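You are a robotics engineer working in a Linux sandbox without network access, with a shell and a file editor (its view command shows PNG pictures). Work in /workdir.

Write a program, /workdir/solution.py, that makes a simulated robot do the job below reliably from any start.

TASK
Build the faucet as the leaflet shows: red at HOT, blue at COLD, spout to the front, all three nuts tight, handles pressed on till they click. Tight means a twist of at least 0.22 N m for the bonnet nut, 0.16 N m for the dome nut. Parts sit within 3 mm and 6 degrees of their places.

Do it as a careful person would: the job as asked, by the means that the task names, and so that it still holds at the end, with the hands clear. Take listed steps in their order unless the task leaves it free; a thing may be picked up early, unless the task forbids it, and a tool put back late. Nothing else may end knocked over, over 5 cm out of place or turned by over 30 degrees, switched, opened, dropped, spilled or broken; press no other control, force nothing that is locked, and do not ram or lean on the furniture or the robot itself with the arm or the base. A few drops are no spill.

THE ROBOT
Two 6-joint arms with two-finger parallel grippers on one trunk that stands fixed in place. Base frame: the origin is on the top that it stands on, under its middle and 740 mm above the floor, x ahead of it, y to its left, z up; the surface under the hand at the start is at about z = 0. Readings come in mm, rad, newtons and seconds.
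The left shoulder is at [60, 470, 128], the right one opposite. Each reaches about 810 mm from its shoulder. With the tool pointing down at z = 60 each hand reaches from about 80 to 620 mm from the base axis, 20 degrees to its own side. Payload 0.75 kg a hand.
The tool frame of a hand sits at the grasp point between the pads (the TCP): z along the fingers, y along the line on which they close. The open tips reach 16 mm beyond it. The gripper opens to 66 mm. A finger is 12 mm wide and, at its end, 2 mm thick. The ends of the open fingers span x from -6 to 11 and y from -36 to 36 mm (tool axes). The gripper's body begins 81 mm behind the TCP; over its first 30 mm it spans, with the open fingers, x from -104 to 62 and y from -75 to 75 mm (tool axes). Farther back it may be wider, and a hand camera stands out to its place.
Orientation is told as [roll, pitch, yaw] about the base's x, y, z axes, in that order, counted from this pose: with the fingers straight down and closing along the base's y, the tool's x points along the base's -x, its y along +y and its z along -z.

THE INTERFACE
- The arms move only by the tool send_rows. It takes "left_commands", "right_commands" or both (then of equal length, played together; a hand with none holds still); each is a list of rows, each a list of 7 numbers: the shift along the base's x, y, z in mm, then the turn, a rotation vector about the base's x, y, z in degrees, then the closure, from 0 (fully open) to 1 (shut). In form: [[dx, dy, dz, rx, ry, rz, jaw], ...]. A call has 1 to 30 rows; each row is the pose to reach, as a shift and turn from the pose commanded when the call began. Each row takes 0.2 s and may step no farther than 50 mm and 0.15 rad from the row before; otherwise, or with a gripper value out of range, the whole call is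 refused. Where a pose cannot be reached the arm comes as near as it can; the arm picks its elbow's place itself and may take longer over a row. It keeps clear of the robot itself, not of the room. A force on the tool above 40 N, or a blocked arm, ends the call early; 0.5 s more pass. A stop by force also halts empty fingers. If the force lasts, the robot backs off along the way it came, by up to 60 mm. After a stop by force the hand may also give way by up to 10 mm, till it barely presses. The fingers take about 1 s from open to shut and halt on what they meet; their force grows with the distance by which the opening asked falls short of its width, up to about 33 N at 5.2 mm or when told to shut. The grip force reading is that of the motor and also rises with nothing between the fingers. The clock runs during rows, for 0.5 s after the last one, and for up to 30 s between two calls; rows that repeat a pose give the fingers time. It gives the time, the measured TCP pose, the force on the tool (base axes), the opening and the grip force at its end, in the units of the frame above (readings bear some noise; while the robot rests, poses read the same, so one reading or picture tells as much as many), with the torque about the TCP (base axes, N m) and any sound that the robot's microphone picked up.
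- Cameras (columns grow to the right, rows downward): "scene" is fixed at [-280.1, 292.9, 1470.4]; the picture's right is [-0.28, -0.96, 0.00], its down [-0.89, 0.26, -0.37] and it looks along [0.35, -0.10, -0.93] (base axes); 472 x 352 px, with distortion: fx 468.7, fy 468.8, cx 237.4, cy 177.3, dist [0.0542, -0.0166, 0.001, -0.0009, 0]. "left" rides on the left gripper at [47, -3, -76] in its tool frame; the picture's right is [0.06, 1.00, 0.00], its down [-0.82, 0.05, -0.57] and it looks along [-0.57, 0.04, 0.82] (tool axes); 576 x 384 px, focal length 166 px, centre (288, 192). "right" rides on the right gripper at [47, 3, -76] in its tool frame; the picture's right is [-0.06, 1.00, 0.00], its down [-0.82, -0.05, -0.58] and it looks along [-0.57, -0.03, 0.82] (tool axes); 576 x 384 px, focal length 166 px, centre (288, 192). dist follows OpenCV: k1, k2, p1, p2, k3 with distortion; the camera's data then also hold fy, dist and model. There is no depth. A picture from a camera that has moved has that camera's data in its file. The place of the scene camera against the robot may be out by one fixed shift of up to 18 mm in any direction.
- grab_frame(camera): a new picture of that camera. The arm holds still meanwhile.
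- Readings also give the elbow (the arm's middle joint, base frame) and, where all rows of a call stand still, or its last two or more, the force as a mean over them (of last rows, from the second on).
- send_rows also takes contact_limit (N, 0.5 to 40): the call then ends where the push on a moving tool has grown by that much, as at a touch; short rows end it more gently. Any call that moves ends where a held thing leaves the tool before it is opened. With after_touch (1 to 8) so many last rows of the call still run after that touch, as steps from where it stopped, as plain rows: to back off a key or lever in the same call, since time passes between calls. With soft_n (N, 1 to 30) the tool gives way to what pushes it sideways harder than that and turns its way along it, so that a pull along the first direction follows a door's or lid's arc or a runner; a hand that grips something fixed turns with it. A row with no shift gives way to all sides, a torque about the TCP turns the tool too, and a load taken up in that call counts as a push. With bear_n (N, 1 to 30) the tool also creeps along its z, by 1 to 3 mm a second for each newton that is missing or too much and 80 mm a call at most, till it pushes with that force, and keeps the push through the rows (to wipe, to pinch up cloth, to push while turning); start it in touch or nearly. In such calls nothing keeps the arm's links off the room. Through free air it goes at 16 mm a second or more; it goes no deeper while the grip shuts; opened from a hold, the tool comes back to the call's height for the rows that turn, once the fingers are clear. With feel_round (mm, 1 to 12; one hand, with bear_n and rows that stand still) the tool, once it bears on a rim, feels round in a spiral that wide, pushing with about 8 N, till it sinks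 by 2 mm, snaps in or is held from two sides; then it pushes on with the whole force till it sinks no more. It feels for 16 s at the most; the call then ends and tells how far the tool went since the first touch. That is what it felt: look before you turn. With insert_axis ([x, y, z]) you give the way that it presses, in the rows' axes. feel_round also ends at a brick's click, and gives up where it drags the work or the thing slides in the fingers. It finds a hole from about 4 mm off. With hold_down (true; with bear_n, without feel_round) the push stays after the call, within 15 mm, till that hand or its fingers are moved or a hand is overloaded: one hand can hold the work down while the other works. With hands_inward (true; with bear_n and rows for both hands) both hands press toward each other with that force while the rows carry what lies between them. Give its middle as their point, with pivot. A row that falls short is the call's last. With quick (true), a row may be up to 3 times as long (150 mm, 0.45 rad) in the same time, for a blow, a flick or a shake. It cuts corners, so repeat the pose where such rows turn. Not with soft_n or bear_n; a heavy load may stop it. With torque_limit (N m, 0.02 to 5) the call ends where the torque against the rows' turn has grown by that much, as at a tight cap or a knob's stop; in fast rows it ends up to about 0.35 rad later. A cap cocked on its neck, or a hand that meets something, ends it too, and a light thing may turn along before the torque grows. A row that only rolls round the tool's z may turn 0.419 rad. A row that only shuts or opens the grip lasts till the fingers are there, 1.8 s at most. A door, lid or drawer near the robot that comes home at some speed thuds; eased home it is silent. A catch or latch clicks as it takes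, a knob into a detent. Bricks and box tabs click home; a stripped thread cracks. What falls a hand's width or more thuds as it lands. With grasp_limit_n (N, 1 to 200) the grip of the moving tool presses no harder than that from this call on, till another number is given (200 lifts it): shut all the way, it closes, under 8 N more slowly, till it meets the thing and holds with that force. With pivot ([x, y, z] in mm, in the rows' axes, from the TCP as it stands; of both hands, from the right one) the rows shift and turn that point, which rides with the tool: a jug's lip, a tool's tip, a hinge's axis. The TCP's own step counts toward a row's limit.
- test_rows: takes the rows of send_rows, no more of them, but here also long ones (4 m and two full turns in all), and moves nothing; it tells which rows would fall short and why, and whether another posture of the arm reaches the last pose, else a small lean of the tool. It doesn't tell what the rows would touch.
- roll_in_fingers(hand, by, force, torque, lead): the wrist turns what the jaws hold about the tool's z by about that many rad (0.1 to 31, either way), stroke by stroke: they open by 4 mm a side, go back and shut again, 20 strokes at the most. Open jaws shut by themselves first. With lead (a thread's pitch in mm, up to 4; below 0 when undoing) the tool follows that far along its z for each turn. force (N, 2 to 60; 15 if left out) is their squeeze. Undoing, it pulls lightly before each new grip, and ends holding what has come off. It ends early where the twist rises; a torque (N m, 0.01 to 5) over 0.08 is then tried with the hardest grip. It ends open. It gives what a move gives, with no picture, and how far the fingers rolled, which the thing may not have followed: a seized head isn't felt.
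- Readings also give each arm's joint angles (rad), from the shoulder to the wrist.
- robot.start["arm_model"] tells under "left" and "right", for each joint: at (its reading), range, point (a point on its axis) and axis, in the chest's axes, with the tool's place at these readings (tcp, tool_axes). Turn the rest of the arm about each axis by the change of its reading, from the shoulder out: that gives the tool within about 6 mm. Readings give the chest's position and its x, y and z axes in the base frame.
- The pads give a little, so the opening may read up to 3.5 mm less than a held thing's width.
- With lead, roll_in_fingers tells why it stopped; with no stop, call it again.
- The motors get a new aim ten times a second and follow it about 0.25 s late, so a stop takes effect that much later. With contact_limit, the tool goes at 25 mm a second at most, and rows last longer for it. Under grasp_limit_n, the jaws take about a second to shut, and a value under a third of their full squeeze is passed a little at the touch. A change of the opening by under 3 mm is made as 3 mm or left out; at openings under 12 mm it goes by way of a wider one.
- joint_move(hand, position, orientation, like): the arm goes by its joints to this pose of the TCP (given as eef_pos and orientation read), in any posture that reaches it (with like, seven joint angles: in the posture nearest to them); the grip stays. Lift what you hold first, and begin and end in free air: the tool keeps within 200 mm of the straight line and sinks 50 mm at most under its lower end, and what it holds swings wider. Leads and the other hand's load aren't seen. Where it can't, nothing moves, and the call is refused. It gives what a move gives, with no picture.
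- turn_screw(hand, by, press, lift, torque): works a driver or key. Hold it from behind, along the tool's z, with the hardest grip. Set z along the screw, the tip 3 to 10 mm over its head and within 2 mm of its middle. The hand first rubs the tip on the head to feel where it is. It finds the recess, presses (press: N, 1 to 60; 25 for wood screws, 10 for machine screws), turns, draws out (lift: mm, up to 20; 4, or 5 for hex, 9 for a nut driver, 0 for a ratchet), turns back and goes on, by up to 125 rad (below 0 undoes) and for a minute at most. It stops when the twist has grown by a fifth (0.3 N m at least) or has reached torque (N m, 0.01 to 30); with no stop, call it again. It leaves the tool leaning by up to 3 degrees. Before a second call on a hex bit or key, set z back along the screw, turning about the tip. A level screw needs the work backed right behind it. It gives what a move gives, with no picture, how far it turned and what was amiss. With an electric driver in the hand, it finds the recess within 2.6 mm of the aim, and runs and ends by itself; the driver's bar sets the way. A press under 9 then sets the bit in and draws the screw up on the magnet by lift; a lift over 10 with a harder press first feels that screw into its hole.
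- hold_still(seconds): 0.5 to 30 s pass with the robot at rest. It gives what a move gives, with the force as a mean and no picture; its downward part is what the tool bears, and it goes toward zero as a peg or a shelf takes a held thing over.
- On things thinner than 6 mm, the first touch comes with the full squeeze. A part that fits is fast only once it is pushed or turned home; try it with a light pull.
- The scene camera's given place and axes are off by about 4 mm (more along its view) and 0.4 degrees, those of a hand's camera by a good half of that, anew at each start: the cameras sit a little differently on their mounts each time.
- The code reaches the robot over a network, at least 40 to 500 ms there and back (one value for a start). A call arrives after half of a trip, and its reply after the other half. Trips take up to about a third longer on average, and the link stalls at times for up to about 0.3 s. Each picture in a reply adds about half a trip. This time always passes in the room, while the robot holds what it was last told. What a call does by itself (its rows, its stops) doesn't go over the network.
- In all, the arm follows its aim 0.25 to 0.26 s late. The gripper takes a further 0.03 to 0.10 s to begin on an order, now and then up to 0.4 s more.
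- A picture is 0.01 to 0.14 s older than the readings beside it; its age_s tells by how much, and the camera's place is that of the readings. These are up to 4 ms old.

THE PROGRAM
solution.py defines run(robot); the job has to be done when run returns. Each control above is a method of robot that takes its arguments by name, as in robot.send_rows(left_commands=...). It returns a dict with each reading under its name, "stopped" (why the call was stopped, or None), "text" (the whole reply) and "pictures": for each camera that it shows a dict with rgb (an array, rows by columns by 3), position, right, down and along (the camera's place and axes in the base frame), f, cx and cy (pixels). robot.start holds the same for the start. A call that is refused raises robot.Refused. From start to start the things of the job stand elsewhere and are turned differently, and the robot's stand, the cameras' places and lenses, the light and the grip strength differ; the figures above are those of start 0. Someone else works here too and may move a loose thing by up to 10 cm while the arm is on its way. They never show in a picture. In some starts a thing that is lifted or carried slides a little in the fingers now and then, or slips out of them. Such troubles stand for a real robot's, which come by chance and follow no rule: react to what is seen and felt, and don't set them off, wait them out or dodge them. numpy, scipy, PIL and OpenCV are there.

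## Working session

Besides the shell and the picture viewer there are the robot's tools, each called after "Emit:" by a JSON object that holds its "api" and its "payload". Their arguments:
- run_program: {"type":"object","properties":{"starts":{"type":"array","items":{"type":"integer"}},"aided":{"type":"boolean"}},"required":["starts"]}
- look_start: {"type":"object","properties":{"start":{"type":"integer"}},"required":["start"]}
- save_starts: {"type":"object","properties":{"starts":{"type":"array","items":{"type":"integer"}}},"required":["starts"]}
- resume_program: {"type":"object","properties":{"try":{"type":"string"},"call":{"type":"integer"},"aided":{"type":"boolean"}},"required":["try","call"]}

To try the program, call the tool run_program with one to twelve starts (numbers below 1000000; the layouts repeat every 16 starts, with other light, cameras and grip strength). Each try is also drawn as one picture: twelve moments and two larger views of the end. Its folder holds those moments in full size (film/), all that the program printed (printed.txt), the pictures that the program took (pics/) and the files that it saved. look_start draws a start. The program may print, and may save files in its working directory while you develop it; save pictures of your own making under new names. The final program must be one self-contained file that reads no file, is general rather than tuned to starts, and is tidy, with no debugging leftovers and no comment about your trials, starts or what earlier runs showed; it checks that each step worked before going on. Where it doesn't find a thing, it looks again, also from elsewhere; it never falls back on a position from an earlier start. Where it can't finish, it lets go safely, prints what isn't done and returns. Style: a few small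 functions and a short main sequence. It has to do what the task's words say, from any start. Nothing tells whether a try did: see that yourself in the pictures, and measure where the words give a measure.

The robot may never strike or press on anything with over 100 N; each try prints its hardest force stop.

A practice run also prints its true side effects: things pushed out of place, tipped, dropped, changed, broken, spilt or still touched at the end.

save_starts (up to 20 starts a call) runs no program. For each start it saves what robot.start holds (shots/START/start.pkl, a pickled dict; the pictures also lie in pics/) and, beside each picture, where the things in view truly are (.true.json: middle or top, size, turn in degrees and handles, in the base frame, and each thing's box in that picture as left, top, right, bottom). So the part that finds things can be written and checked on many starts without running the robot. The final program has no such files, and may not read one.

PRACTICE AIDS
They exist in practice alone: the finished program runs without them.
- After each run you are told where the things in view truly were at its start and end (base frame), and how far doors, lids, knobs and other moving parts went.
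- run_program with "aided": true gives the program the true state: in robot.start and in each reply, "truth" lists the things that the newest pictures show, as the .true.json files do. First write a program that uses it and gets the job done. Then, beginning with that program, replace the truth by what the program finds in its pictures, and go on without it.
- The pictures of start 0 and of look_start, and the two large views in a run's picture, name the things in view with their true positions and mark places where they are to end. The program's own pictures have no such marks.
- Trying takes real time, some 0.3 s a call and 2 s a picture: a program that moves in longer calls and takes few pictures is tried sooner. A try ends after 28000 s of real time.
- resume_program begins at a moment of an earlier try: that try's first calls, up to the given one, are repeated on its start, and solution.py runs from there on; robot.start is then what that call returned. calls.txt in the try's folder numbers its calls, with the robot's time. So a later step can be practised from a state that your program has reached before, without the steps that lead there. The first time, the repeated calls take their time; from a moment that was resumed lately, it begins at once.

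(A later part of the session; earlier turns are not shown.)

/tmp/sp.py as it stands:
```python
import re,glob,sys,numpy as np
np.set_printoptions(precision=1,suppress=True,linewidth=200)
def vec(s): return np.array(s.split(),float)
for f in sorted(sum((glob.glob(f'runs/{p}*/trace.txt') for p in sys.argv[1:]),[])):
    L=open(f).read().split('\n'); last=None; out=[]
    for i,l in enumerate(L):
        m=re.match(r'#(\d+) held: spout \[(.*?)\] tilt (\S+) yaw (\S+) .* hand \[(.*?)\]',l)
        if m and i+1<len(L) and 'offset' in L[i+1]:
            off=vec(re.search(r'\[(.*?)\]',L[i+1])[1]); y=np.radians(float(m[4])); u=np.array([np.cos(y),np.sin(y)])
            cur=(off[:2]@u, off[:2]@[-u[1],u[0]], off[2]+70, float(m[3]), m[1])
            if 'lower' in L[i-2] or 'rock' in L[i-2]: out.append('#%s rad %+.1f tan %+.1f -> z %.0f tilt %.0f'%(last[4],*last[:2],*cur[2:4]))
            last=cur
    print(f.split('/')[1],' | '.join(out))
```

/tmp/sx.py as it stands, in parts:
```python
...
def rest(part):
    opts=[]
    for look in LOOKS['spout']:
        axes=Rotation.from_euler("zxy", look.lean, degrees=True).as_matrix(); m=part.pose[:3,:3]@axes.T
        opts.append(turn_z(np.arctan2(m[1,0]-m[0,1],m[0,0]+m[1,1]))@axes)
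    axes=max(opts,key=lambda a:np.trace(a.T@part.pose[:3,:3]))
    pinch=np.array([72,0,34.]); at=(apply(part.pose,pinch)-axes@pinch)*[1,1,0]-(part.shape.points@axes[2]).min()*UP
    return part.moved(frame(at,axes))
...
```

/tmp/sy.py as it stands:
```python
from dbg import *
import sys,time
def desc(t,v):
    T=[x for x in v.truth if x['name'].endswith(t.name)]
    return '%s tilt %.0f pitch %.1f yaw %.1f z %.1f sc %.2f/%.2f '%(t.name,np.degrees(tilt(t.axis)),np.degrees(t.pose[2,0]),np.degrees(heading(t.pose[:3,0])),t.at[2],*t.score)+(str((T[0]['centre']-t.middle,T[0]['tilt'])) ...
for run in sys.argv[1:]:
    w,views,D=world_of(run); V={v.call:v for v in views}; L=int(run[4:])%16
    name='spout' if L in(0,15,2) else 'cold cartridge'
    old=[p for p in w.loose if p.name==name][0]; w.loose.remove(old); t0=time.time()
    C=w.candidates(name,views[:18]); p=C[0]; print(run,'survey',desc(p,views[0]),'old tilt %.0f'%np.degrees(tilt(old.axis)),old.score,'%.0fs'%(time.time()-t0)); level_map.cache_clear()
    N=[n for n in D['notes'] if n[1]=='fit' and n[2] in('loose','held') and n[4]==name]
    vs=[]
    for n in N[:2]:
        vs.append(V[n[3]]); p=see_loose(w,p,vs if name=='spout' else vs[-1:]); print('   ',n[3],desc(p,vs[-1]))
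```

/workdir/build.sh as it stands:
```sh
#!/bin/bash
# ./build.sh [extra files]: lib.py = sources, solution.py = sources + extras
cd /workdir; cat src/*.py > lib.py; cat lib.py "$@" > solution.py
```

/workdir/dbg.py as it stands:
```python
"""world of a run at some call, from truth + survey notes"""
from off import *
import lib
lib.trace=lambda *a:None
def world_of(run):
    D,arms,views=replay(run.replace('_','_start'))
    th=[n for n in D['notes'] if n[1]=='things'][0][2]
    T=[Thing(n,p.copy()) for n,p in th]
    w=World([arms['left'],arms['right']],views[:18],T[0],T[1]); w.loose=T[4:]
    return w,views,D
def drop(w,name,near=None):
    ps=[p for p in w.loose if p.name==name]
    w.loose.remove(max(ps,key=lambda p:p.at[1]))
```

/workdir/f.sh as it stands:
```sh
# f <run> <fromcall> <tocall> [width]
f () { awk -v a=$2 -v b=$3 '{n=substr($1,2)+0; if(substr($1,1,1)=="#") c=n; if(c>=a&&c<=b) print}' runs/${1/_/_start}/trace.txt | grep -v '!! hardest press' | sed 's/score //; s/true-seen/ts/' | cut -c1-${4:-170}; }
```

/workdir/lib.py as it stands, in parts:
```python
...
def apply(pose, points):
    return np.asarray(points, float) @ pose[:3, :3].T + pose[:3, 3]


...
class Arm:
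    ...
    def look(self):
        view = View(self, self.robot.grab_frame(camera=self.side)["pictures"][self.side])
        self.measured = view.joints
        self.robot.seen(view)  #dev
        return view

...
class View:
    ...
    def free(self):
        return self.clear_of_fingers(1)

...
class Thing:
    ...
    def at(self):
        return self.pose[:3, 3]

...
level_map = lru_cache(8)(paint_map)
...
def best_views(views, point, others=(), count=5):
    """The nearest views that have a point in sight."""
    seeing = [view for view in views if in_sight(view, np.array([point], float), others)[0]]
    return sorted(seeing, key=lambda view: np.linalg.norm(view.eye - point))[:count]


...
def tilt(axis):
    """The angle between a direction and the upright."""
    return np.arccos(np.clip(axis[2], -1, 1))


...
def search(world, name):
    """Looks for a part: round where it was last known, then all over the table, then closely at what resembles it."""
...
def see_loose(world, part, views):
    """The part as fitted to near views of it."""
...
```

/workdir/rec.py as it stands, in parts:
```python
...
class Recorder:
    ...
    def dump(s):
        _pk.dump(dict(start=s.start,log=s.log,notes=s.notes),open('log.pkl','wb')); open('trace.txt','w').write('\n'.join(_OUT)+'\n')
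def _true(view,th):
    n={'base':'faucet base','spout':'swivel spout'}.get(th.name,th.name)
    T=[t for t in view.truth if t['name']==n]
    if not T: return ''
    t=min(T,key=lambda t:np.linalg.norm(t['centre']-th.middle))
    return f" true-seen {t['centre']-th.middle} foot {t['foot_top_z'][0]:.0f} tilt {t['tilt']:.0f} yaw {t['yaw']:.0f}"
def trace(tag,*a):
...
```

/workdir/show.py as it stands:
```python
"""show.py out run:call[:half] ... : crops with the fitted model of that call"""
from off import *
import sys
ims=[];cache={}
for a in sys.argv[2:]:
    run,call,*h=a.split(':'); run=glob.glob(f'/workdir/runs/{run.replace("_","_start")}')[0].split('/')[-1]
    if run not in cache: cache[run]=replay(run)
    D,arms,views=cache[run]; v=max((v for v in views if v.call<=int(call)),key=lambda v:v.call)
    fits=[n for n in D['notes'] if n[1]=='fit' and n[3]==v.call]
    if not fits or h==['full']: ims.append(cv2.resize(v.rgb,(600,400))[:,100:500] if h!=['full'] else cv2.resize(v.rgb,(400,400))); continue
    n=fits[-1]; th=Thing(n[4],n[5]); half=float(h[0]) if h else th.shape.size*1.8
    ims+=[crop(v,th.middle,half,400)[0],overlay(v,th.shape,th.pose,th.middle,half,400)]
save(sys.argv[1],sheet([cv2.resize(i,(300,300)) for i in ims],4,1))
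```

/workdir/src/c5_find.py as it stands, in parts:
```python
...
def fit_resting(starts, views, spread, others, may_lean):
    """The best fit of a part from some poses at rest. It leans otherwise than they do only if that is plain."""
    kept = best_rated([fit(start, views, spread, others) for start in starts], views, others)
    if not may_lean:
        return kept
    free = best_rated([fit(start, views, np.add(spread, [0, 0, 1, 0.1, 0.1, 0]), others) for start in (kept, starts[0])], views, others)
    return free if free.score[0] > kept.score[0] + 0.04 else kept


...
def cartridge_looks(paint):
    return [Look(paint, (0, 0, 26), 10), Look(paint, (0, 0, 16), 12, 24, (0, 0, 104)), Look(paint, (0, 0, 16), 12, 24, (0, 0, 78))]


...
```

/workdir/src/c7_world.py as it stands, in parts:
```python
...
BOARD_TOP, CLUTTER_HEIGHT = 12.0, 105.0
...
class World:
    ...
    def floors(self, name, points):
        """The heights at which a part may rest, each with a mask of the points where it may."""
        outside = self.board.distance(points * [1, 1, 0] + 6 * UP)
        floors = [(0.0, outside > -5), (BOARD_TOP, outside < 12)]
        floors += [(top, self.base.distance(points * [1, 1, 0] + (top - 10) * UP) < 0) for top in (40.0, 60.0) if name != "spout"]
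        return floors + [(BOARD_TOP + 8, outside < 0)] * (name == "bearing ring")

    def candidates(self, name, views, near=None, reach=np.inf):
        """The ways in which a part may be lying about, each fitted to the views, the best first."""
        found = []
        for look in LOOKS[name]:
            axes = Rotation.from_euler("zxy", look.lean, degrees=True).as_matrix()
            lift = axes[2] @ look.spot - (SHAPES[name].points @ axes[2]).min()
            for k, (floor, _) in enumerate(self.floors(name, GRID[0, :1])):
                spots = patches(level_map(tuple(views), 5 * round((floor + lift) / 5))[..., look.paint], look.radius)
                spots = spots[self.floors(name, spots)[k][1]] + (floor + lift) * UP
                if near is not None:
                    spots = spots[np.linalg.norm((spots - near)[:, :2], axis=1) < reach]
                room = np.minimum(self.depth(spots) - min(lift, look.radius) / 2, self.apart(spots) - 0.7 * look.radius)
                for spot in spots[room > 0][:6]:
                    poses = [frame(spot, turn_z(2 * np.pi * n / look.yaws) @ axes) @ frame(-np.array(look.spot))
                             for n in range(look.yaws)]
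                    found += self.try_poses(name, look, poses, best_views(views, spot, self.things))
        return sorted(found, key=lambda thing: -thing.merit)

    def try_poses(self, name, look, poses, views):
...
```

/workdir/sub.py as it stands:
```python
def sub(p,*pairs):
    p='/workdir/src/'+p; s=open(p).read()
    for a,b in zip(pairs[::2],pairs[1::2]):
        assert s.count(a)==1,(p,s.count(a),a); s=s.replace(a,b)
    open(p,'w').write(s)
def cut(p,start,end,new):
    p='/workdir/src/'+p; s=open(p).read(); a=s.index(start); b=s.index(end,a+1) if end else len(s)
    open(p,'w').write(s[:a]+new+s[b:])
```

```bash
cd /workdir && . ./f.sh; f 024_94 76 135 150 | grep -v "base:\|lower"; ./py show.py a 024_94:80:50 024_94:82:50 023_78:75:50 023_78:77:50
```

```text
#78 inspect: hot cartridge [284.8  76.5  58.6] tilt 0 yaw 7.0 0.78/0.72 ts [1.2 1.6 0.9] foot 60 tilt 0 yaw -31

#78 move: cold cartridge left cost 6.0 at [488.8 422.8  25.8] to [165.9 222.8   7.5] tilts 14 0 cpu 113
#80 loose: cold cartridge [465.8 416.9   6.7] tilt 73 yaw 10.2 0.68/0.82 ts [1.8 1.1 2.2] foot -4 tilt 70 yaw -82
#82 loose: cold cartridge [465.4 417.2   7.1] tilt 74 yaw 10.5 0.69/0.91 ts [2.1 0.8 2.2] foot -4 tilt 70 yaw -82
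#87 shut: [490.7 423.3  25.4] miss [-0.3  1.  -0.7] F [-1.1  0.   4.6] Tz 0.01 q6 0.14 gap 20.6
#89 held: cold cartridge [465.7 416.5  40.7] tilt 74 yaw 7.4 0.81/0.90 hand [25.9  0.6 18.8] ts [1.8 1.  2.6] foot 30 tilt 70 yaw -83
#92 held: cold cartridge [163.9 220.3  49.5] tilt 75 yaw -128.2 0.84/0.90 hand [25.3  0.9 19.9] ts [1.7 2.8 4. ] foot 38 tilt 71 yaw 104
#96 set down: [141.1 220.   26. ] miss [ 0.3 -0.1  0.3] F [-0.6 -0.6  3. ] Tz 0.00 q6 1.76 gap 20.6

#99 move: cold cartridge left cost 11.8 at [134.3 219.3  25.1] to [259.9 278.3  59.2] tilts 30 45 cpu 160
#101 loose: cold cartridge [160.2 223.6   7.7] tilt 75 yaw -169.1 0.43/0.72 ts [ 1.4  2.5 -3.9] foot -12 tilt 104 yaw 87
#103 loose: cold cartridge [159.4 223.3   9.8] tilt 79 yaw -163.4 0.47/0.70 ts [ 2.6  2.8 -4.4] foot -12 tilt 104 yaw 87
#108 shut: [125.6 220.5  24.1] miss [-0.7 -0.1 -0.6] F [-0.2  1.   3.4] Tz 0.05 q6 0.79 gap 14.5
#110 held: cold cartridge [165.2 222.3  48.4] tilt 93 yaw -30.8 0.78/0.85 hand [24.8  0.3 31.1] ts [ 0.2  2.6 -0.2] foot 30 tilt 94 yaw 92
#112 held: cold cartridge [258.2 278.6  85.7] tilt 2 yaw -111.6 0.86/0.63 hand [23.8  0.3 34.4] ts [2.5 4.9 0.8] foot 87 tilt 2 yaw -174
#112 offset: [-1.7  1.3 25.2]
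#118 held: cold cartridge [260.  277.4  81.6] tilt 0 yaw -111.9 0.82/0.64 hand [23.9  0.3 33.4] ts [2.  3.6 0.9] foot 83 tilt 1 yaw -174
#118 offset: [-0.2 -0.1 21.2]
#125 held: cold cartridge [259.6 277.2  61.4] tilt 0 yaw -112.0 0.80/0.54 hand [24.2  0.4 32.8] ts [1.5 2.8 1.1] foot 62 tilt 1 yaw -174
#125 offset: [-0.4 -0.4  0.4]
#130 inspect: cold cartridge [259.5 278.   58.8] tilt 0 yaw 7.0 0.70/0.55 ts [2.5 2.  0.7] foot 60 tilt 0 yaw -173

#130 move: bonnet nut left cost 7.1 at [230.2 -92.3  20.8] to [284.1  76.2  65.8] tilts 15 15 cpu 165
#132 loose: bonnet nut [233.4 -96.1  -0.8] tilt 0 yaw 0.0 0.86/0.94 ts [-0.4  2.1  0.8] foot 0 tilt 0 yaw -68
#134 loose: bonnet nut [233.4 -96.1  -1.6] tilt 0 yaw 0.0 0.86/0.93 ts [-0.4  2.1  1.6] foot 0 tilt 0 yaw -68
```

View /workdir/v/a.png

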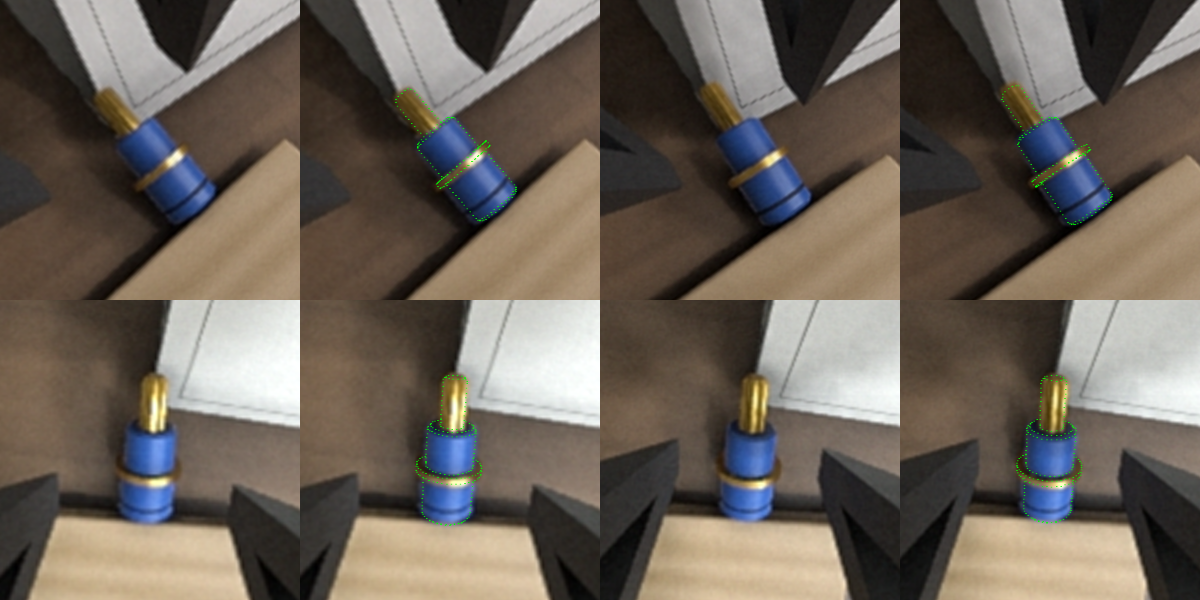

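```bash
cd /workdir && cat > /tmp/e5.py <<'EOF'
from sub import *
sub('c5_find.py','''    """The best fit of a part from some poses at rest. It leans otherwise than they do only if that is plain."""''',
'''    """The best fit of a part from some poses at rest. The spout's mirroring edges must show another lean plainly."""''',
'[0, 0, 1, 0.1, 0.1, 0]','[0, 0, 1.4, 0.1, 0.1, 0]','kept.score[0] + 0.04 else','kept.score[0] + 0.04 * (kept.name == "spout") else')
EOF
./py /tmp/e5.py && ./build.sh rec.py && (./py /tmp/sy.py 024_94 023_78 024_80 > /tmp/o0 2>&1 & ./py /tmp/sy.py 024_84 024_89 021_62 > /tmp/o1 2>&1; wait; cat /tmp/o0 /tmp/o1); ./py /tmp/sp.py 024
```

```text
024_94 survey cold cartridge tilt 78 pitch -56.0 yaw 6.0 z 19.7 sc 0.50/0.69 (array([ 6.8, -0.2, -8.8]), 70) old tilt 75 (0.0, 0.0) 5s
    80 cold cartridge tilt 78 pitch -56.0 yaw 2.7 z 17.8 sc 0.65/0.78 (array([ 6.2, -2.1, -7. ]), 70)
    82 cold cartridge tilt 78 pitch -56.0 yaw 2.2 z 16.5 sc 0.68/0.82 (array([ 6.1, -1.9, -5.8]), 70)
023_78 survey cold cartridge tilt 74 pitch -54.9 yaw 11.4 z 6.0 sc 0.53/0.76 (array([ 1.3, -1.5,  3. ]), 70) old tilt 76 (0.0, 0.0) 6s
    75 cold cartridge tilt 74 pitch -55.0 yaw 12.4 z 7.2 sc 0.72/0.77 (array([ 2.9, -1.3,  2. ]), 70)
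    77 cold cartridge tilt 73 pitch -54.6 yaw 10.9 z 7.2 sc 0.77/0.80 (array([ 2.7, -1.2,  1.5]), 70)
024_80 survey spout tilt 90 pitch -2.5 yaw -176.2 z 19.2 sc 0.68/0.99 (array([-5.3,  0.9,  0.7]), 90) old tilt 79 (0.0, 0.0) 15s
    388 spout tilt 90 pitch -2.5 yaw -176.2 z 19.2 sc 0.76/0.98 (array([-5.4,  1. ,  0.8]), 90)
    390 spout tilt 90 pitch -2.5 yaw -176.3 z 19.3 sc 0.76/0.99 (array([-4.9,  0.8,  0.7]), 90)
024_84 survey cold cartridge tilt 104 pitch -55.6 yaw 144.1 z 15.1 sc 0.60/0.69 (array([ 1.2, -1.9, -0.2]), 104) old tilt 101 (0.0, 0.0) 4s
    71 cold cartridge tilt 104 pitch -55.6 yaw 144.5 z 15.1 sc 0.78/0.76 (array([ 0.9, -0.7, -0.2]), 104)
    73 cold cartridge tilt 105 pitch -55.3 yaw 144.7 z 17.5 sc 0.79/0.77 (array([ 1.3, -1.9, -2. ]), 104)
024_89 survey cold cartridge tilt 104 pitch -55.6 yaw 85.9 z 15.1 sc 0.63/0.74 (array([ 6.8, -1.5, -0.2]), 104) old tilt 107 (0.0, 0.0) 4s
    72 cold cartridge tilt 104 pitch -55.6 yaw 86.3 z 15.1 sc 0.83/0.69 (array([ 6.1, -1.8, -0.2]), 104)
    74 cold cartridge tilt 103 pitch -55.9 yaw 86.2 z 14.5 sc 0.83/0.70 (array([ 5.9, -1.4, -0.2]), 104)
021_62 survey cold cartridge tilt 76 pitch -55.6 yaw 13.8 z 17.7 sc 0.53/0.71 (array([ 6.3, -0.4, -7.6]), 70) old tilt 74 (0.0, 0.0) 5s
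    72 cold cartridge tilt 73 pitch -54.8 yaw 10.3 z 15.2 sc 0.67/0.71 (array([ 2. , -0.9, -6.4]), 70)
    74 cold cartridge tilt 67 pitch -52.7 yaw 8.9 z 10.7 sc 0.74/0.79 (array([ 2. , -1.1, -4.3]), 70)
024_start80 
024_start81 
024_start82 
024_start83 
024_start84 
024_start86 
024_start89 
024_start90 
024_start92 
024_start93 
024_start94 
024_start95 
```

```bash
cd /workdir && cat > /tmp/e5.py <<'EOF'
from sub import *
sub('c5_find.py','(0, 0, 78))','(0, 0, 74))')
sub('c7_world.py','(BOARD_TOP, outside < 12)','(BOARD_TOP, outside < 6)')
EOF
./py /tmp/e5.py && ./build.sh rec.py && (./py /tmp/sy.py 024_94 023_78 > /tmp/o0 2>&1 & ./py /tmp/sy.py 021_62 024_82 > /tmp/o1 2>&1; wait; cat /tmp/o0 /tmp/o1); cat > /tmp/sp2.py <<'EOF'
import re,glob,sys
for f in sorted(sum((glob.glob(f'runs/{p}*/trace.txt') for p in sys.argv[1:]),[])):
    L=open(f).read().split('\n'); out=[]; on=False
    for i,l in enumerate(L):
        if 'lower' in l and 'held: spout' in L[i+1]:
            m=re.search(r'\[(.*?)\] tilt (\S+) .*foot \S+ tilt (\S+)',L[i+1]) or re.search(r'\[(.*?)\] tilt (\S+)()',L[i+1]); out.append('%.0f/%s(%s)'%(float(m[1].split()[2]),m[2],m[3]))
        if 'offset' in l and out and out[-1]!='|' and 'held: spout' in L[i-1]: out.append('|')
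        if 'inspect: spout' in l: out.append('I%.0f'%float(re.search(r'\[(.*?)\]',l)[1].split()[2]))
    print(f.split('/')[1],*out)
EOF
./py /tmp/sp2.py 024
```

```text
024_94 survey cold cartridge tilt 69 pitch -53.5 yaw 11.8 z 5.1 sc 0.54/0.75 (array([ 2. , -0.2,  2.1]), 70) old tilt 75 (0.0, 0.0) 5s
    80 cold cartridge tilt 72 pitch -54.4 yaw 11.8 z 6.9 sc 0.70/0.81 (array([ 2.1, -0.2,  1.5]), 70)
    82 cold cartridge tilt 72 pitch -54.4 yaw 14.6 z 7.2 sc 0.72/0.91 (array([2.2, 0.5, 1.1]), 70)
023_78 survey cold cartridge tilt 68 pitch -53.2 yaw 6.1 z 4.7 sc 0.54/0.76 (array([ 1.8, -1.6,  2.2]), 70) old tilt 76 (0.0, 0.0) 6s
    75 cold cartridge tilt 73 pitch -54.6 yaw 8.2 z 7.4 sc 0.72/0.77 (array([ 2.8, -1.4,  1.2]), 70)
    77 cold cartridge tilt 73 pitch -54.6 yaw 9.1 z 7.5 sc 0.77/0.80 (array([ 2.6, -1.3,  1.1]), 70)
021_62 survey cold cartridge tilt 74 pitch -55.1 yaw 5.5 z 19.4 sc 0.51/0.70 (array([  6.9,  -0.8, -10.2]), 70) old tilt 74 (0.0, 0.0) 5s
    72 cold cartridge tilt 69 pitch -53.5 yaw 4.9 z 16.0 sc 0.67/0.72 (array([ 1.8, -0.9, -8.9]), 70)
    74 cold cartridge tilt 66 pitch -52.2 yaw 5.1 z 12.1 sc 0.71/0.78 (array([ 1.7, -1. , -6.3]), 70)
024_82 survey spout tilt 18 pitch -16.6 yaw -80.6 z 24.4 sc 0.76/0.93 (array([ 0.1, -2.7, -1.3]), 17) old tilt 18 (0.0, 0.0) 27s
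    361 spout tilt 18 pitch -16.6 yaw -80.0 z 23.9 sc 0.79/0.98 (array([ 1.9, -4.9, -0.7]), 17)
    363 spout tilt 18 pitch -16.6 yaw -80.1 z 23.8 sc 0.80/0.99 (array([ 2.1, -5.3, -0.6]), 17)
024_start80 116/3(10) 115/3(10) 116/3(13) 116/3(13) 126/21(40) | 116/2(2) 114/1(1) 110/2(2) 107/2(2) 102/2(2) 97/1(1) 92/2(2) | I88 I71 I72
024_start81 122/2(3) 121/2(3) 118/3(4) 116/3(4) 112/3(5) 112/5(6) 112/8(9) | 117/3(3) 114/3(2) 112/2(2) 109/2(1) 104/2(1) 98/2(1) 92/2(1) | I74 I70 I70
024_start82 114/2(1) 112/2(1) 112/1(1) 108/0(1) 102/1(1) 97/1(1) 92/1(1) | I69 I69 I72
024_start83 114/3(1) 112/2(1) 111/1(0) 109/1(0) 104/1(1) 99/0(1) 94/0(1) | I71 I70 I70
024_start84 114/2(2) 111/2(1) 111/1(1) 108/0(1) 102/1(1) 99/1(2) 95/1(2) | I73 I70 I69
024_start86 117/2(2) 116/2(2) 112/2(2) 108/2(2) 102/2(2) 97/1(2) 92/1(1) | I70 I70 I72
024_start89 116/2(2) 114/2(2) 112/1(2) 110/0(2) 108/3(3) 104/4(4) 100/4(4) | I90 I70 I70
024_start90 116/3(3) 114/2(3) 112/2(2) 110/1(1) 106/0(1) 102/0(1) 95/1(1) | I69 I69 I72
024_start92 116/2(1) 114/2(1) 111/2(1) 110/1(1) 104/1(1) 99/1(1) 95/1(2) | I70 I70 I71
024_start93 115/2(2) 112/2(2) 112/0(0) 111/1(1) 109/2(3) 106/4(5) 101/4(5) | I92 I70 I70
024_start94 116/2(1) 114/2(1) 110/2(1) 109/1(0) 103/0(1) 100/1(1) 94/0(1) | I69 I70 I70
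024_start95 114/2(2) 110/3(1) 109/3(0) 108/4(1) 103/3(2) 99/2(2) 92/1(2) | 118/2(2) 115/3(2) 114/3(2) 113/2(2) 108/0(4) 105/2(1) 101/2(3) | I96 I69 I71
```

```bash
cd /workdir && . ./f.sh; n=$(grep "move: spout" runs/024_start81/trace.txt | head -1 | cut -d' ' -f1 | tr -d '#'); f 024_81 $n $((n+45)) 150 | grep -v "base:"; f 024_95 431 452 150
```

```text
#387 inspect: bearing ring [349.6 165.   65.8] tilt 0 yaw 179.2 0.81/0.95 ts [-2.7  3.   0.2] foot 66 tilt 0 yaw 71

#387 move: spout left cost 5.9 at [397.6 500.   42.8] to [349.8 165.6  69.4] tilts 7 0 cpu 101
#389 loose: spout [473.1 475.1   8.4] tilt 6 yaw 165.0 0.74/0.98 ts [-8.6  4.8 13.9] foot 12 tilt 0 yaw -105
#391 loose: spout [473.9 474.9   8.3] tilt 6 yaw 165.1 0.72/0.98 ts [-9.6  5.  13.5] foot 12 tilt 0 yaw -105
#394 shut: [400.3 495.5  42.3] miss [-0.6  0.4 -0.9] F [3.  0.2 5.2] Tz -0.02 q6 0.42 gap 13.9
#396 held: spout [473.7 475.2  58.3] tilt 6 yaw 165.4 0.65/0.99 hand [-72.5   1.5  40.5] ts [-9.4  4.  15. ] foot 61 tilt 0 yaw -106
#398 held: spout [349.  164.1 138.8] tilt 2 yaw 178.4 0.60/1.00 hand [-72.7   1.2  39.8] ts [-5.9  3.6 15.7] foot 141 tilt 6 yaw -92
#398 offset: [ 0.8 -0.8 68.2]
#401 held: spout [351.2 162.5 123.3] tilt 3 yaw 179.0 0.64/1.00 hand [-74.9  -0.8  35. ] ts [-7.6  2.9 12.1] foot 125 tilt 5 yaw -91
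#401 offset: [ 3.  -2.4 52.5]
#407 held: spout [351.  163.7 125. ] tilt 1 yaw 179.2 0.67/1.00 hand [-77.   -1.6  30.5] ts [-9.6  0.9  9. ] foot 128 tilt 3 yaw -90
#407 offset: [ 3.  -1.  54.2]
#410 held: spout [348.6 163.8 122.4] tilt 1 yaw 179.0 0.71/1.00 hand [-77.3  -1.9  27.8] ts [-9.   1.1  7.9] foot 125 tilt 3 yaw -91
#410 offset: [ 0.9 -1.3 51.7]
#411 lower: [275.8 164.5 157.2] miss [-0.4 -0.8  1.1] F [-5.7  5.4 -3.5] Tz 0.01 q6 -0.89 gap 13.9
#412 held: spout [348.4 163.6 122.5] tilt 2 yaw 178.8 0.71/1.00 hand [-77.5  -2.   22.4] ts [-8.2  0.5  7.3] foot 124 tilt 3 yaw -90
#413 lower: [277.1 164.9 154.8] miss [ 1.  -0.4  1.7] F [ 1.  -1.1  2.5] Tz -0.04 q6 -0.88 gap 13.9
#414 held: spout [349.6 163.9 120.8] tilt 2 yaw 178.6 0.71/1.00 hand [-77.3  -2.   21.6] ts [-8.1  1.1  6.7] foot 119 tilt 3 yaw -90
#415 lower: [277.7 165.4 150.9] miss [1.6 0.1 0.8] F [ 0.9 -1.1  0. ] Tz -0.05 q6 -0.88 gap 13.9
#416 held: spout [350.7 164.9 117.8] tilt 3 yaw 178.8 0.71/1.00 hand [-77.4  -1.7  20.8] ts [-7.9  0.9  6.3] foot 114 tilt 4 yaw -90
#417 lower: [277.4 165.9 147.7] miss [1.3 0.6 0.6] F [ 3.1 -1.3  1.2] Tz -0.05 q6 -0.88 gap 13.9
#418 held: spout [349.3 166.1 116.4] tilt 3 yaw 179.1 0.72/1.00 hand [-76.5  -1.   19.1] ts [-7.4  0.8  3.9] foot 108 tilt 4 yaw -90
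#419 lower: [277.5 165.4 142.8] miss [1.4 0.2 0.7] F [ 2.9 -1.7  0.2] Tz -0.06 q6 -0.88 gap 13.9
#420 held: spout [348.4 166.3 112.5] tilt 3 yaw 179.4 0.73/1.00 hand [-75.1  -0.5  18.4] ts [-6.7  1.4  2.4] foot 103 tilt 5 yaw -90
#421 lower: [277.  164.6 138.9] miss [ 0.9 -0.6  1.8] F [ 1.1 -2.   2. ] Tz -0.05 q6 -0.88 gap 13.9
#422 held: spout [346.4 166.2 112.2] tilt 5 yaw 179.6 0.74/1.00 hand [-73.1   0.2  15. ] ts [-5.1  2.  -0.9] foot 93 tilt 6 yaw -90
#423 lower: [276.8 164.6 134.6] miss [ 0.7 -0.7  2.5] F [ 1.4 -1.3  2.7] Tz 0.02 q6 -0.88 gap 13.9
#424 held: spout [345.9 166.1 111.9] tilt 8 yaw 179.5 0.72/1.00 hand [-72.1   0.5  11.1] ts [-3.   1.8  0.3] foot 83 tilt 9 yaw -90
#425 held: spout [345.1 166.1 112.2] tilt 8 yaw 179.5 0.71/1.00 hand [-71.2   0.5  10.6] ts [-2.2  1.7  0.1] foot 82 tilt 9 yaw -90
#425 offset: [-3.5  0.5 41.5]
#427 held: spout [344.  166.6 140.6] tilt 9 yaw 179.1 0.75/1.00 hand [-71.2   0.3   9.6] ts [-1.8  2.5 -0.6] foot 109 tilt 9 yaw -90
#427 offset: [-3.9  0.6 69.3]
#431 base: base [220.1  51.9  -1.2] tilt 0 yaw -176.8 0.58/0.26 ts [  0.9   1.1 -18.3] foot 0 tilt 0 yaw -177
#431 held: spout [219.4  52.1 117.5] tilt 3 yaw 93.2 0.73/0.99 hand [-74.4   2.5  47. ] ts [-1.6  5.2  2.4] foot 119 tilt 2 yaw -175
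#431 offset: [-0.6 -1.1 48.7]
#432 lower: [224.7 128.5 158.9] miss [ 0.5 -0.4  0.3] F [ 0.5 -1.5  0.8] Tz -0.08 q6 0.37 gap 16.7
#433 held: spout [219.1  52.1 114.2] tilt 2 yaw 93.0 0.70/0.99 hand [-74.5   2.8  47.1] ts [-1.5  5.1  1.8] foot 116 tilt 2 yaw -175
#434 lower: [225.1 128.2 156. ] miss [ 0.9 -0.7  0.4] F [ 2.7 -1.9  0.4] Tz -0.17 q6 0.39 gap 16.7
#435 held: spout [215.6  51.3 109.7] tilt 3 yaw 91.9 0.70/0.99 hand [-73.3   2.8  51.5] ts [-0.5  6.   3. ] foot 114 tilt 1 yaw -175
#436 lower: [224.1 128.8 154.2] miss [-0.1 -0.2  1.6] F [-1.6  0.2  1.2] Tz 0.03 q6 0.40 gap 16.7
#437 held: spout [214.9  51.5 109.1] tilt 3 yaw 92.4 0.70/0.99 hand [-73.3   2.3  50.9] ts [-0.7  5.2  2.8] foot 114 tilt 0 yaw -175
#438 lower: [223.5 127.9 152.8] miss [-0.7 -1.1  3.2] F [ 0.7 -1.9  2. ] Tz -0.16 q6 0.40 gap 16.7
#439 held: spout [214.   51.5 107.9] tilt 4 yaw 92.9 0.71/0.99 hand [-72.8   2.1  50.9] ts [0.1 5.  2.2] foot 111 tilt 1 yaw -174
#440 lower: [223.3 126.9 146.2] miss [-0.9 -2.   1.6] F [ 0.8 -3.   1.2] Tz -0.12 q6 0.42 gap 17.1
#441 held: spout [213.8  49.9 103.1] tilt 3 yaw 92.7 0.67/0.99 hand [-72.9   1.7  50.1] ts [0.3 4.9 2.5] foot 103 tilt 2 yaw -174
#442 lower: [222.9 126.9 142. ] miss [-1.3 -2.   2.4] F [ 0.4 -2.2  2.3] Tz -0.13 q6 0.43 gap 17.1
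#443 held: spout [214.3  50.   98.6] tilt 2 yaw 92.9 0.65/0.99 hand [-73.    1.8  49.5] ts [-0.3  4.9  1.8] foot 98 tilt 2 yaw -174
#444 lower: [223.  126.8 135.3] miss [-1.2 -2.2  0.7] F [ 0.  -2.4  1.4] Tz -0.14 q6 0.44 gap 17.1
#445 held: spout [214.8  49.7  92.1] tilt 1 yaw 92.8 0.66/0.99 hand [-73.7   1.8  48.7] ts [-0.3  5.1  2.5] foot 91 tilt 2 yaw -174
#446 base: base [219.7  51.3  -1.6] tilt 0 yaw -177.0 0.57/0.33 ts [  1.3   1.7 -17.9] foot 0 tilt 0 yaw -177
#446 held: spout [214.   44.6  88.8] tilt 1 yaw 92.1 0.69/0.99 hand [-78.4   1.9  52.3] ts [-0.1 10.3  4.5] foot 91 tilt 2 yaw -174
#446 offset: [-5.6 -8.1 20.4]
#448 base: base [218.6  51.5  -1.3] tilt 0 yaw -177.0 0.62/0.23 ts [  2.4   1.5 -18.2] foot 0 tilt 0 yaw -177
#448 held: spout [216.5  45.7 136.6] tilt 2 yaw 92.9 0.68/0.99 hand [-79.8   2.4  53.8] ts [-0.5 11.1  6.1] foot 143 tilt 1 yaw -173
#448 offset: [-2.1 -7.7 68. ]
```

```bash
cd /workdir && cat > /tmp/e6.py <<'EOF'
from sub import *
sub('c7_world.py','''                    found += self.try_poses(name, look, poses, best_views(views, spot, self.things))
''','''                    found += [thing for thing in self.try_poses(name, look, poses, best_views(views, spot, self.things))
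                              if self.floors(name, apply(thing.pose, [look.spot]))[k][1]]
''')
EOF
./py /tmp/e6.py && ./build.sh rec.py && cat > /tmp/sz.py <<'EOF'
"""survey + pre-grasp spout pose with the present code, for all logged runs; saves the sequences"""
from dbg import *
import sys,re
runs=sorted(p.split('/')[-1].replace('start','') for p in glob.glob('/workdir/runs/02[134]_*'))
for run in runs[int(sys.argv[1])::2]:
    w,views,D=world_of(run); V={v.call:v for v in views}
    L=open(f'/workdir/runs/{run.replace("_","_start")}/trace.txt').read().split('\n')
    N=[n for n in D['notes'] if n[1]=='fit']
    if not [n for n in N if n[4]=='spout' and n[2]=='loose']: continue
    w.loose=[p for p in w.loose if p.name!='spout']
    C=w.candidates('spout',views[:18]); p=C[0]; level_map.cache_clear()
    T=[x for v in views[:18] for x in v.truth if x['name']=='swivel spout'][0]
    n2=[n for n in N if n[4]=='spout' and n[2]=='loose'][:2]; q=p
    for k in (1,2): q=see_loose(w,q,[V[n[3]] for n in n2[:k]])
    print(run,'survey tilt %.0f/%.0f z %.1f merit %.2f next'%(np.degrees(tilt(p.axis)),T['tilt'],p.at[2],p.merit),['%.0f:%.2f'%(np.degrees(tilt(c.axis)),c.merit) for c in C[1:3]],'ts',T['centre']-p.middle,'near tilt %.0f'%np.degrees(tilt(q.axis)),T['centre']-q.middle,'%.2f'%q.score[0],flush=True)
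    pickle.dump(q.pose,open(f'/tmp/pre_{run}.pkl','wb'))
EOF
(timeout 570 ./py /tmp/sz.py 0 > /tmp/o0 2>&1 & timeout 570 ./py /tmp/sz.py 1 > /tmp/o1 2>&1; wait; sort /tmp/o0 /tmp/o1)
```

```text
021_48 survey tilt 90/90 z 19.3 merit 0.46 next ['12:0.26', '90:0.23'] ts [-5.8  1.1  0.7] near tilt 90 [-5.3  1.   1.8] 0.76
021_51 survey tilt 0/0 z 12.3 merit 0.46 next ['12:0.32', '14:0.25'] ts [ 0.6 -1.2  0.5] near tilt 0 [-0.4 -0.   0.5] 0.78
021_53 survey tilt 0/0 z 11.8 merit 0.42 next ['7:0.40', '9:0.28'] ts [-0.1 -2.5  1.1] near tilt 0 [-2.1 -3.4  2.5] 0.72
021_54 survey tilt 0/0 z 11.5 merit 0.43 next ['7:0.38', '0:0.16'] ts [-0.4 -5.9  1.3] near tilt 0 [-1.3 -7.5  3.1] 0.74
021_55 survey tilt 0/0 z 11.8 merit 0.45 next ['8:0.38', '12:0.22'] ts [ 7.7 -5.1  1. ] near tilt 0 [ 6.8 -4.8  2. ] 0.80
021_57 survey tilt 0/0 z 11.6 merit 0.44 next ['7:0.35', '10:0.31'] ts [ 4.3 -2.3  1.2] near tilt 0 [ 1.8 -1.5  3.3] 0.81
021_58 survey tilt 0/0 z 12.0 merit 0.44 next ['7:0.39', '10:0.34'] ts [-3.3 -1.1  0.9] near tilt 0 [-4.9 -0.7  2.4] 0.76
021_59 survey tilt 0/0 z 12.0 merit 0.44 next ['7:0.41', '17:0.19'] ts [-11.2   2.7   0.8] near tilt 0 [-12.    2.8   1.4] 0.79
021_61 survey tilt 0/0 z 11.9 merit 0.46 next ['7:0.43', '12:0.32'] ts [-7.2  5.5  1. ] near tilt 0 [-8.1  4.9  0.9] 0.75
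021_62 survey tilt 0/0 z 11.9 merit 0.46 next ['8:0.39', '7:0.31'] ts [ 2.6 -0.1  0.9] near tilt 0 [0.5 0.1 2.3] 0.77
021_63 survey tilt 90/90 z 19.5 merit 0.54 next ['0:0.26', '90:0.22'] ts [-1.6  0.7  0.4] near tilt 90 [-0.3  2.   0.2] 0.77
023_48 survey tilt 83/90 z 17.3 merit 0.50 next ['12:0.27', '0:0.22'] ts [-5.   0.7  0.4] near tilt 83 [-5.7  0.5  1. ] 0.74
023_56 survey tilt 0/0 z 12.2 merit 0.47 next ['12:0.34', '13:0.32'] ts [-1.5 -0.9  0.7] near tilt 0 [-1.9 -1.2  1.2] 0.76
023_64 survey tilt 90/90 z 19.4 merit 0.46 next ['12:0.27', '90:0.23'] ts [-5.8  0.8  0.6] near tilt 90 [-4.2 -0.   1.1] 0.72
023_66 survey tilt 16/17 z 23.1 merit 0.47 next ['15:0.46', '0:0.24'] ts [-0.1 -2.4 -1.5] near tilt 16 [ 1.8 -4.7 -1.1] 0.76
023_68 survey tilt 0/0 z 12.1 merit 0.47 next ['12:0.29', '17:0.22'] ts [ 0.8 -2.4  0.7] near tilt 0 [ 0.6 -2.5  0.6] 0.77
023_70 survey tilt 0/0 z 11.6 merit 0.43 next ['7:0.41', '14:0.26'] ts [-1.6 -6.8  1.2] near tilt 0 [-2.8 -6.9  3.1] 0.78
023_71 survey tilt 0/0 z 11.9 merit 0.46 next ['12:0.29', '10:0.28'] ts [ 8.5 -5.3  0.9] near tilt 0 [ 6.7 -5.1  2.1] 0.78
023_74 survey tilt 0/0 z 11.8 merit 0.44 next ['7:0.40', '15:0.26'] ts [-2.7 -0.4  1. ] near tilt 0 [-3.7 -0.3  2.2] 0.76
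023_75 survey tilt 0/0 z 12.0 merit 0.43 next ['12:0.28', '17:0.21'] ts [-11.3   3.1   0.9] near tilt 0 [-11.7   2.9   1.5] 0.78
023_78 survey tilt 0/0 z 12.0 merit 0.45 next ['7:0.38', '8:0.32'] ts [ 2.2 -0.7  0.8] near tilt 0 [ 0.6 -0.9  2.3] 0.75
023_79 survey tilt 90/90 z 19.5 merit 0.51 next ['13:0.25', '12:0.23'] ts [-1.5 -0.3  0.5] near tilt 90 [-1.5  1.  -0.2] 0.70
024_80 survey tilt 90/90 z 19.2 merit 0.45 next ['12:0.27', '0:0.23'] ts [-5.3  0.9  0.7] near tilt 90 [-4.9  0.8  0.7] 0.76
024_81 survey tilt 7/0 z 9.8 merit 0.44 next ['0:0.41', '12:0.27'] ts [-6.5 -0.6 14.4] near tilt 7 [-5.3  3.6 13.5] 0.70
024_82 survey tilt 18/17 z 24.4 merit 0.54 next ['16:0.51', '0:0.22'] ts [ 0.1 -2.7 -1.3] near tilt 18 [ 2.1 -5.3 -0.6] 0.80
024_83 survey tilt 0/0 z 12.3 merit 0.47 next ['12:0.29', '17:0.19'] ts [ 1.2 -0.1  0.6] near tilt 0 [-0.8 -0.2  1.6] 0.78
024_84 survey tilt 0/0 z 11.9 merit 0.42 next ['8:0.36', '95:0.28'] ts [ 0.6 -2.5  1. ] near tilt 0 [-0.8 -2.7  2.1] 0.73
024_86 survey tilt 0/0 z 11.7 merit 0.43 next ['7:0.42', '9:0.26'] ts [-1.7 -7.4  1.1] near tilt 0 [-2.7 -6.7  3. ] 0.79
024_89 survey tilt 0/0 z 11.5 merit 0.46 next ['7:0.36', '17:0.20'] ts [ 4.5 -1.9  1.4] near tilt 0 [ 3.2 -1.7  3. ] 0.78
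024_90 survey tilt 0/0 z 12.0 merit 0.47 next ['7:0.42', '17:0.22'] ts [-2.9 -1.   0.8] near tilt 0 [-3.2 -0.1  1.3] 0.79
024_92 survey tilt 0/0 z 12.4 merit 0.44 next ['7:0.40', '11:0.34'] ts [-2.  -2.7  0.5] near tilt 3 [-3.9 -2.2  6.5] 0.79
024_93 survey tilt 0/0 z 11.8 merit 0.45 next ['6:0.42', '17:0.22'] ts [-7.   4.6  1.1] near tilt 0 [-8.2  4.8  1.8] 0.78
024_94 survey tilt 0/0 z 12.0 merit 0.43 next ['8:0.38', '10:0.27'] ts [2.5 0.1 0.9] near tilt 0 [1.2 0.6 1.9] 0.77
024_95 survey tilt 90/90 z 19.5 merit 0.51 next ['7:0.27', '0:0.24'] ts [-1.4  0.2  0.5] near tilt 90 [-1.1  1.7  0. ] 0.74
```

```bash
cd /workdir && cat > /tmp/e6.py <<'EOF'
from sub import *
sub('c5_find.py','''    return free if free.score[0] > kept.score[0] + 0.04 * (kept.name == "spout") else kept
''','''    free.score = free.score[0] - 0.07 * (free.name == "spout"), free.score[1]
    return max(kept, free, key=lambda thing: thing.merit)
''')
EOF
./py /tmp/e6.py && ./build.sh rec.py && (timeout 570 ./py /tmp/sz.py 0 > /tmp/o0 2>&1 & timeout 570 ./py /tmp/sz.py 1 > /tmp/o1 2>&1; wait; sort /tmp/o0 /tmp/o1 | awk '{print $1,$4,$8,$10,$11}' | column -c 200; sort /tmp/o0 /tmp/o1 | grep -v "near tilt 0 \|near tilt 90")
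```

```text
023_66 survey tilt 12/17 z 18.4 merit 0.39 next ['15:0.38', '0:0.24'] ts [ 1.2 -3.9 -2.8] near tilt 12 [ 1.4 -3.4 -5.8] 0.73
024_82 survey tilt 18/17 z 24.4 merit 0.45 next ['16:0.42', '0:0.22'] ts [ 0.1 -2.7 -1.3] near tilt 18 [ 2.1 -5.3 -0.6] 0.80bash: column: command not found
```

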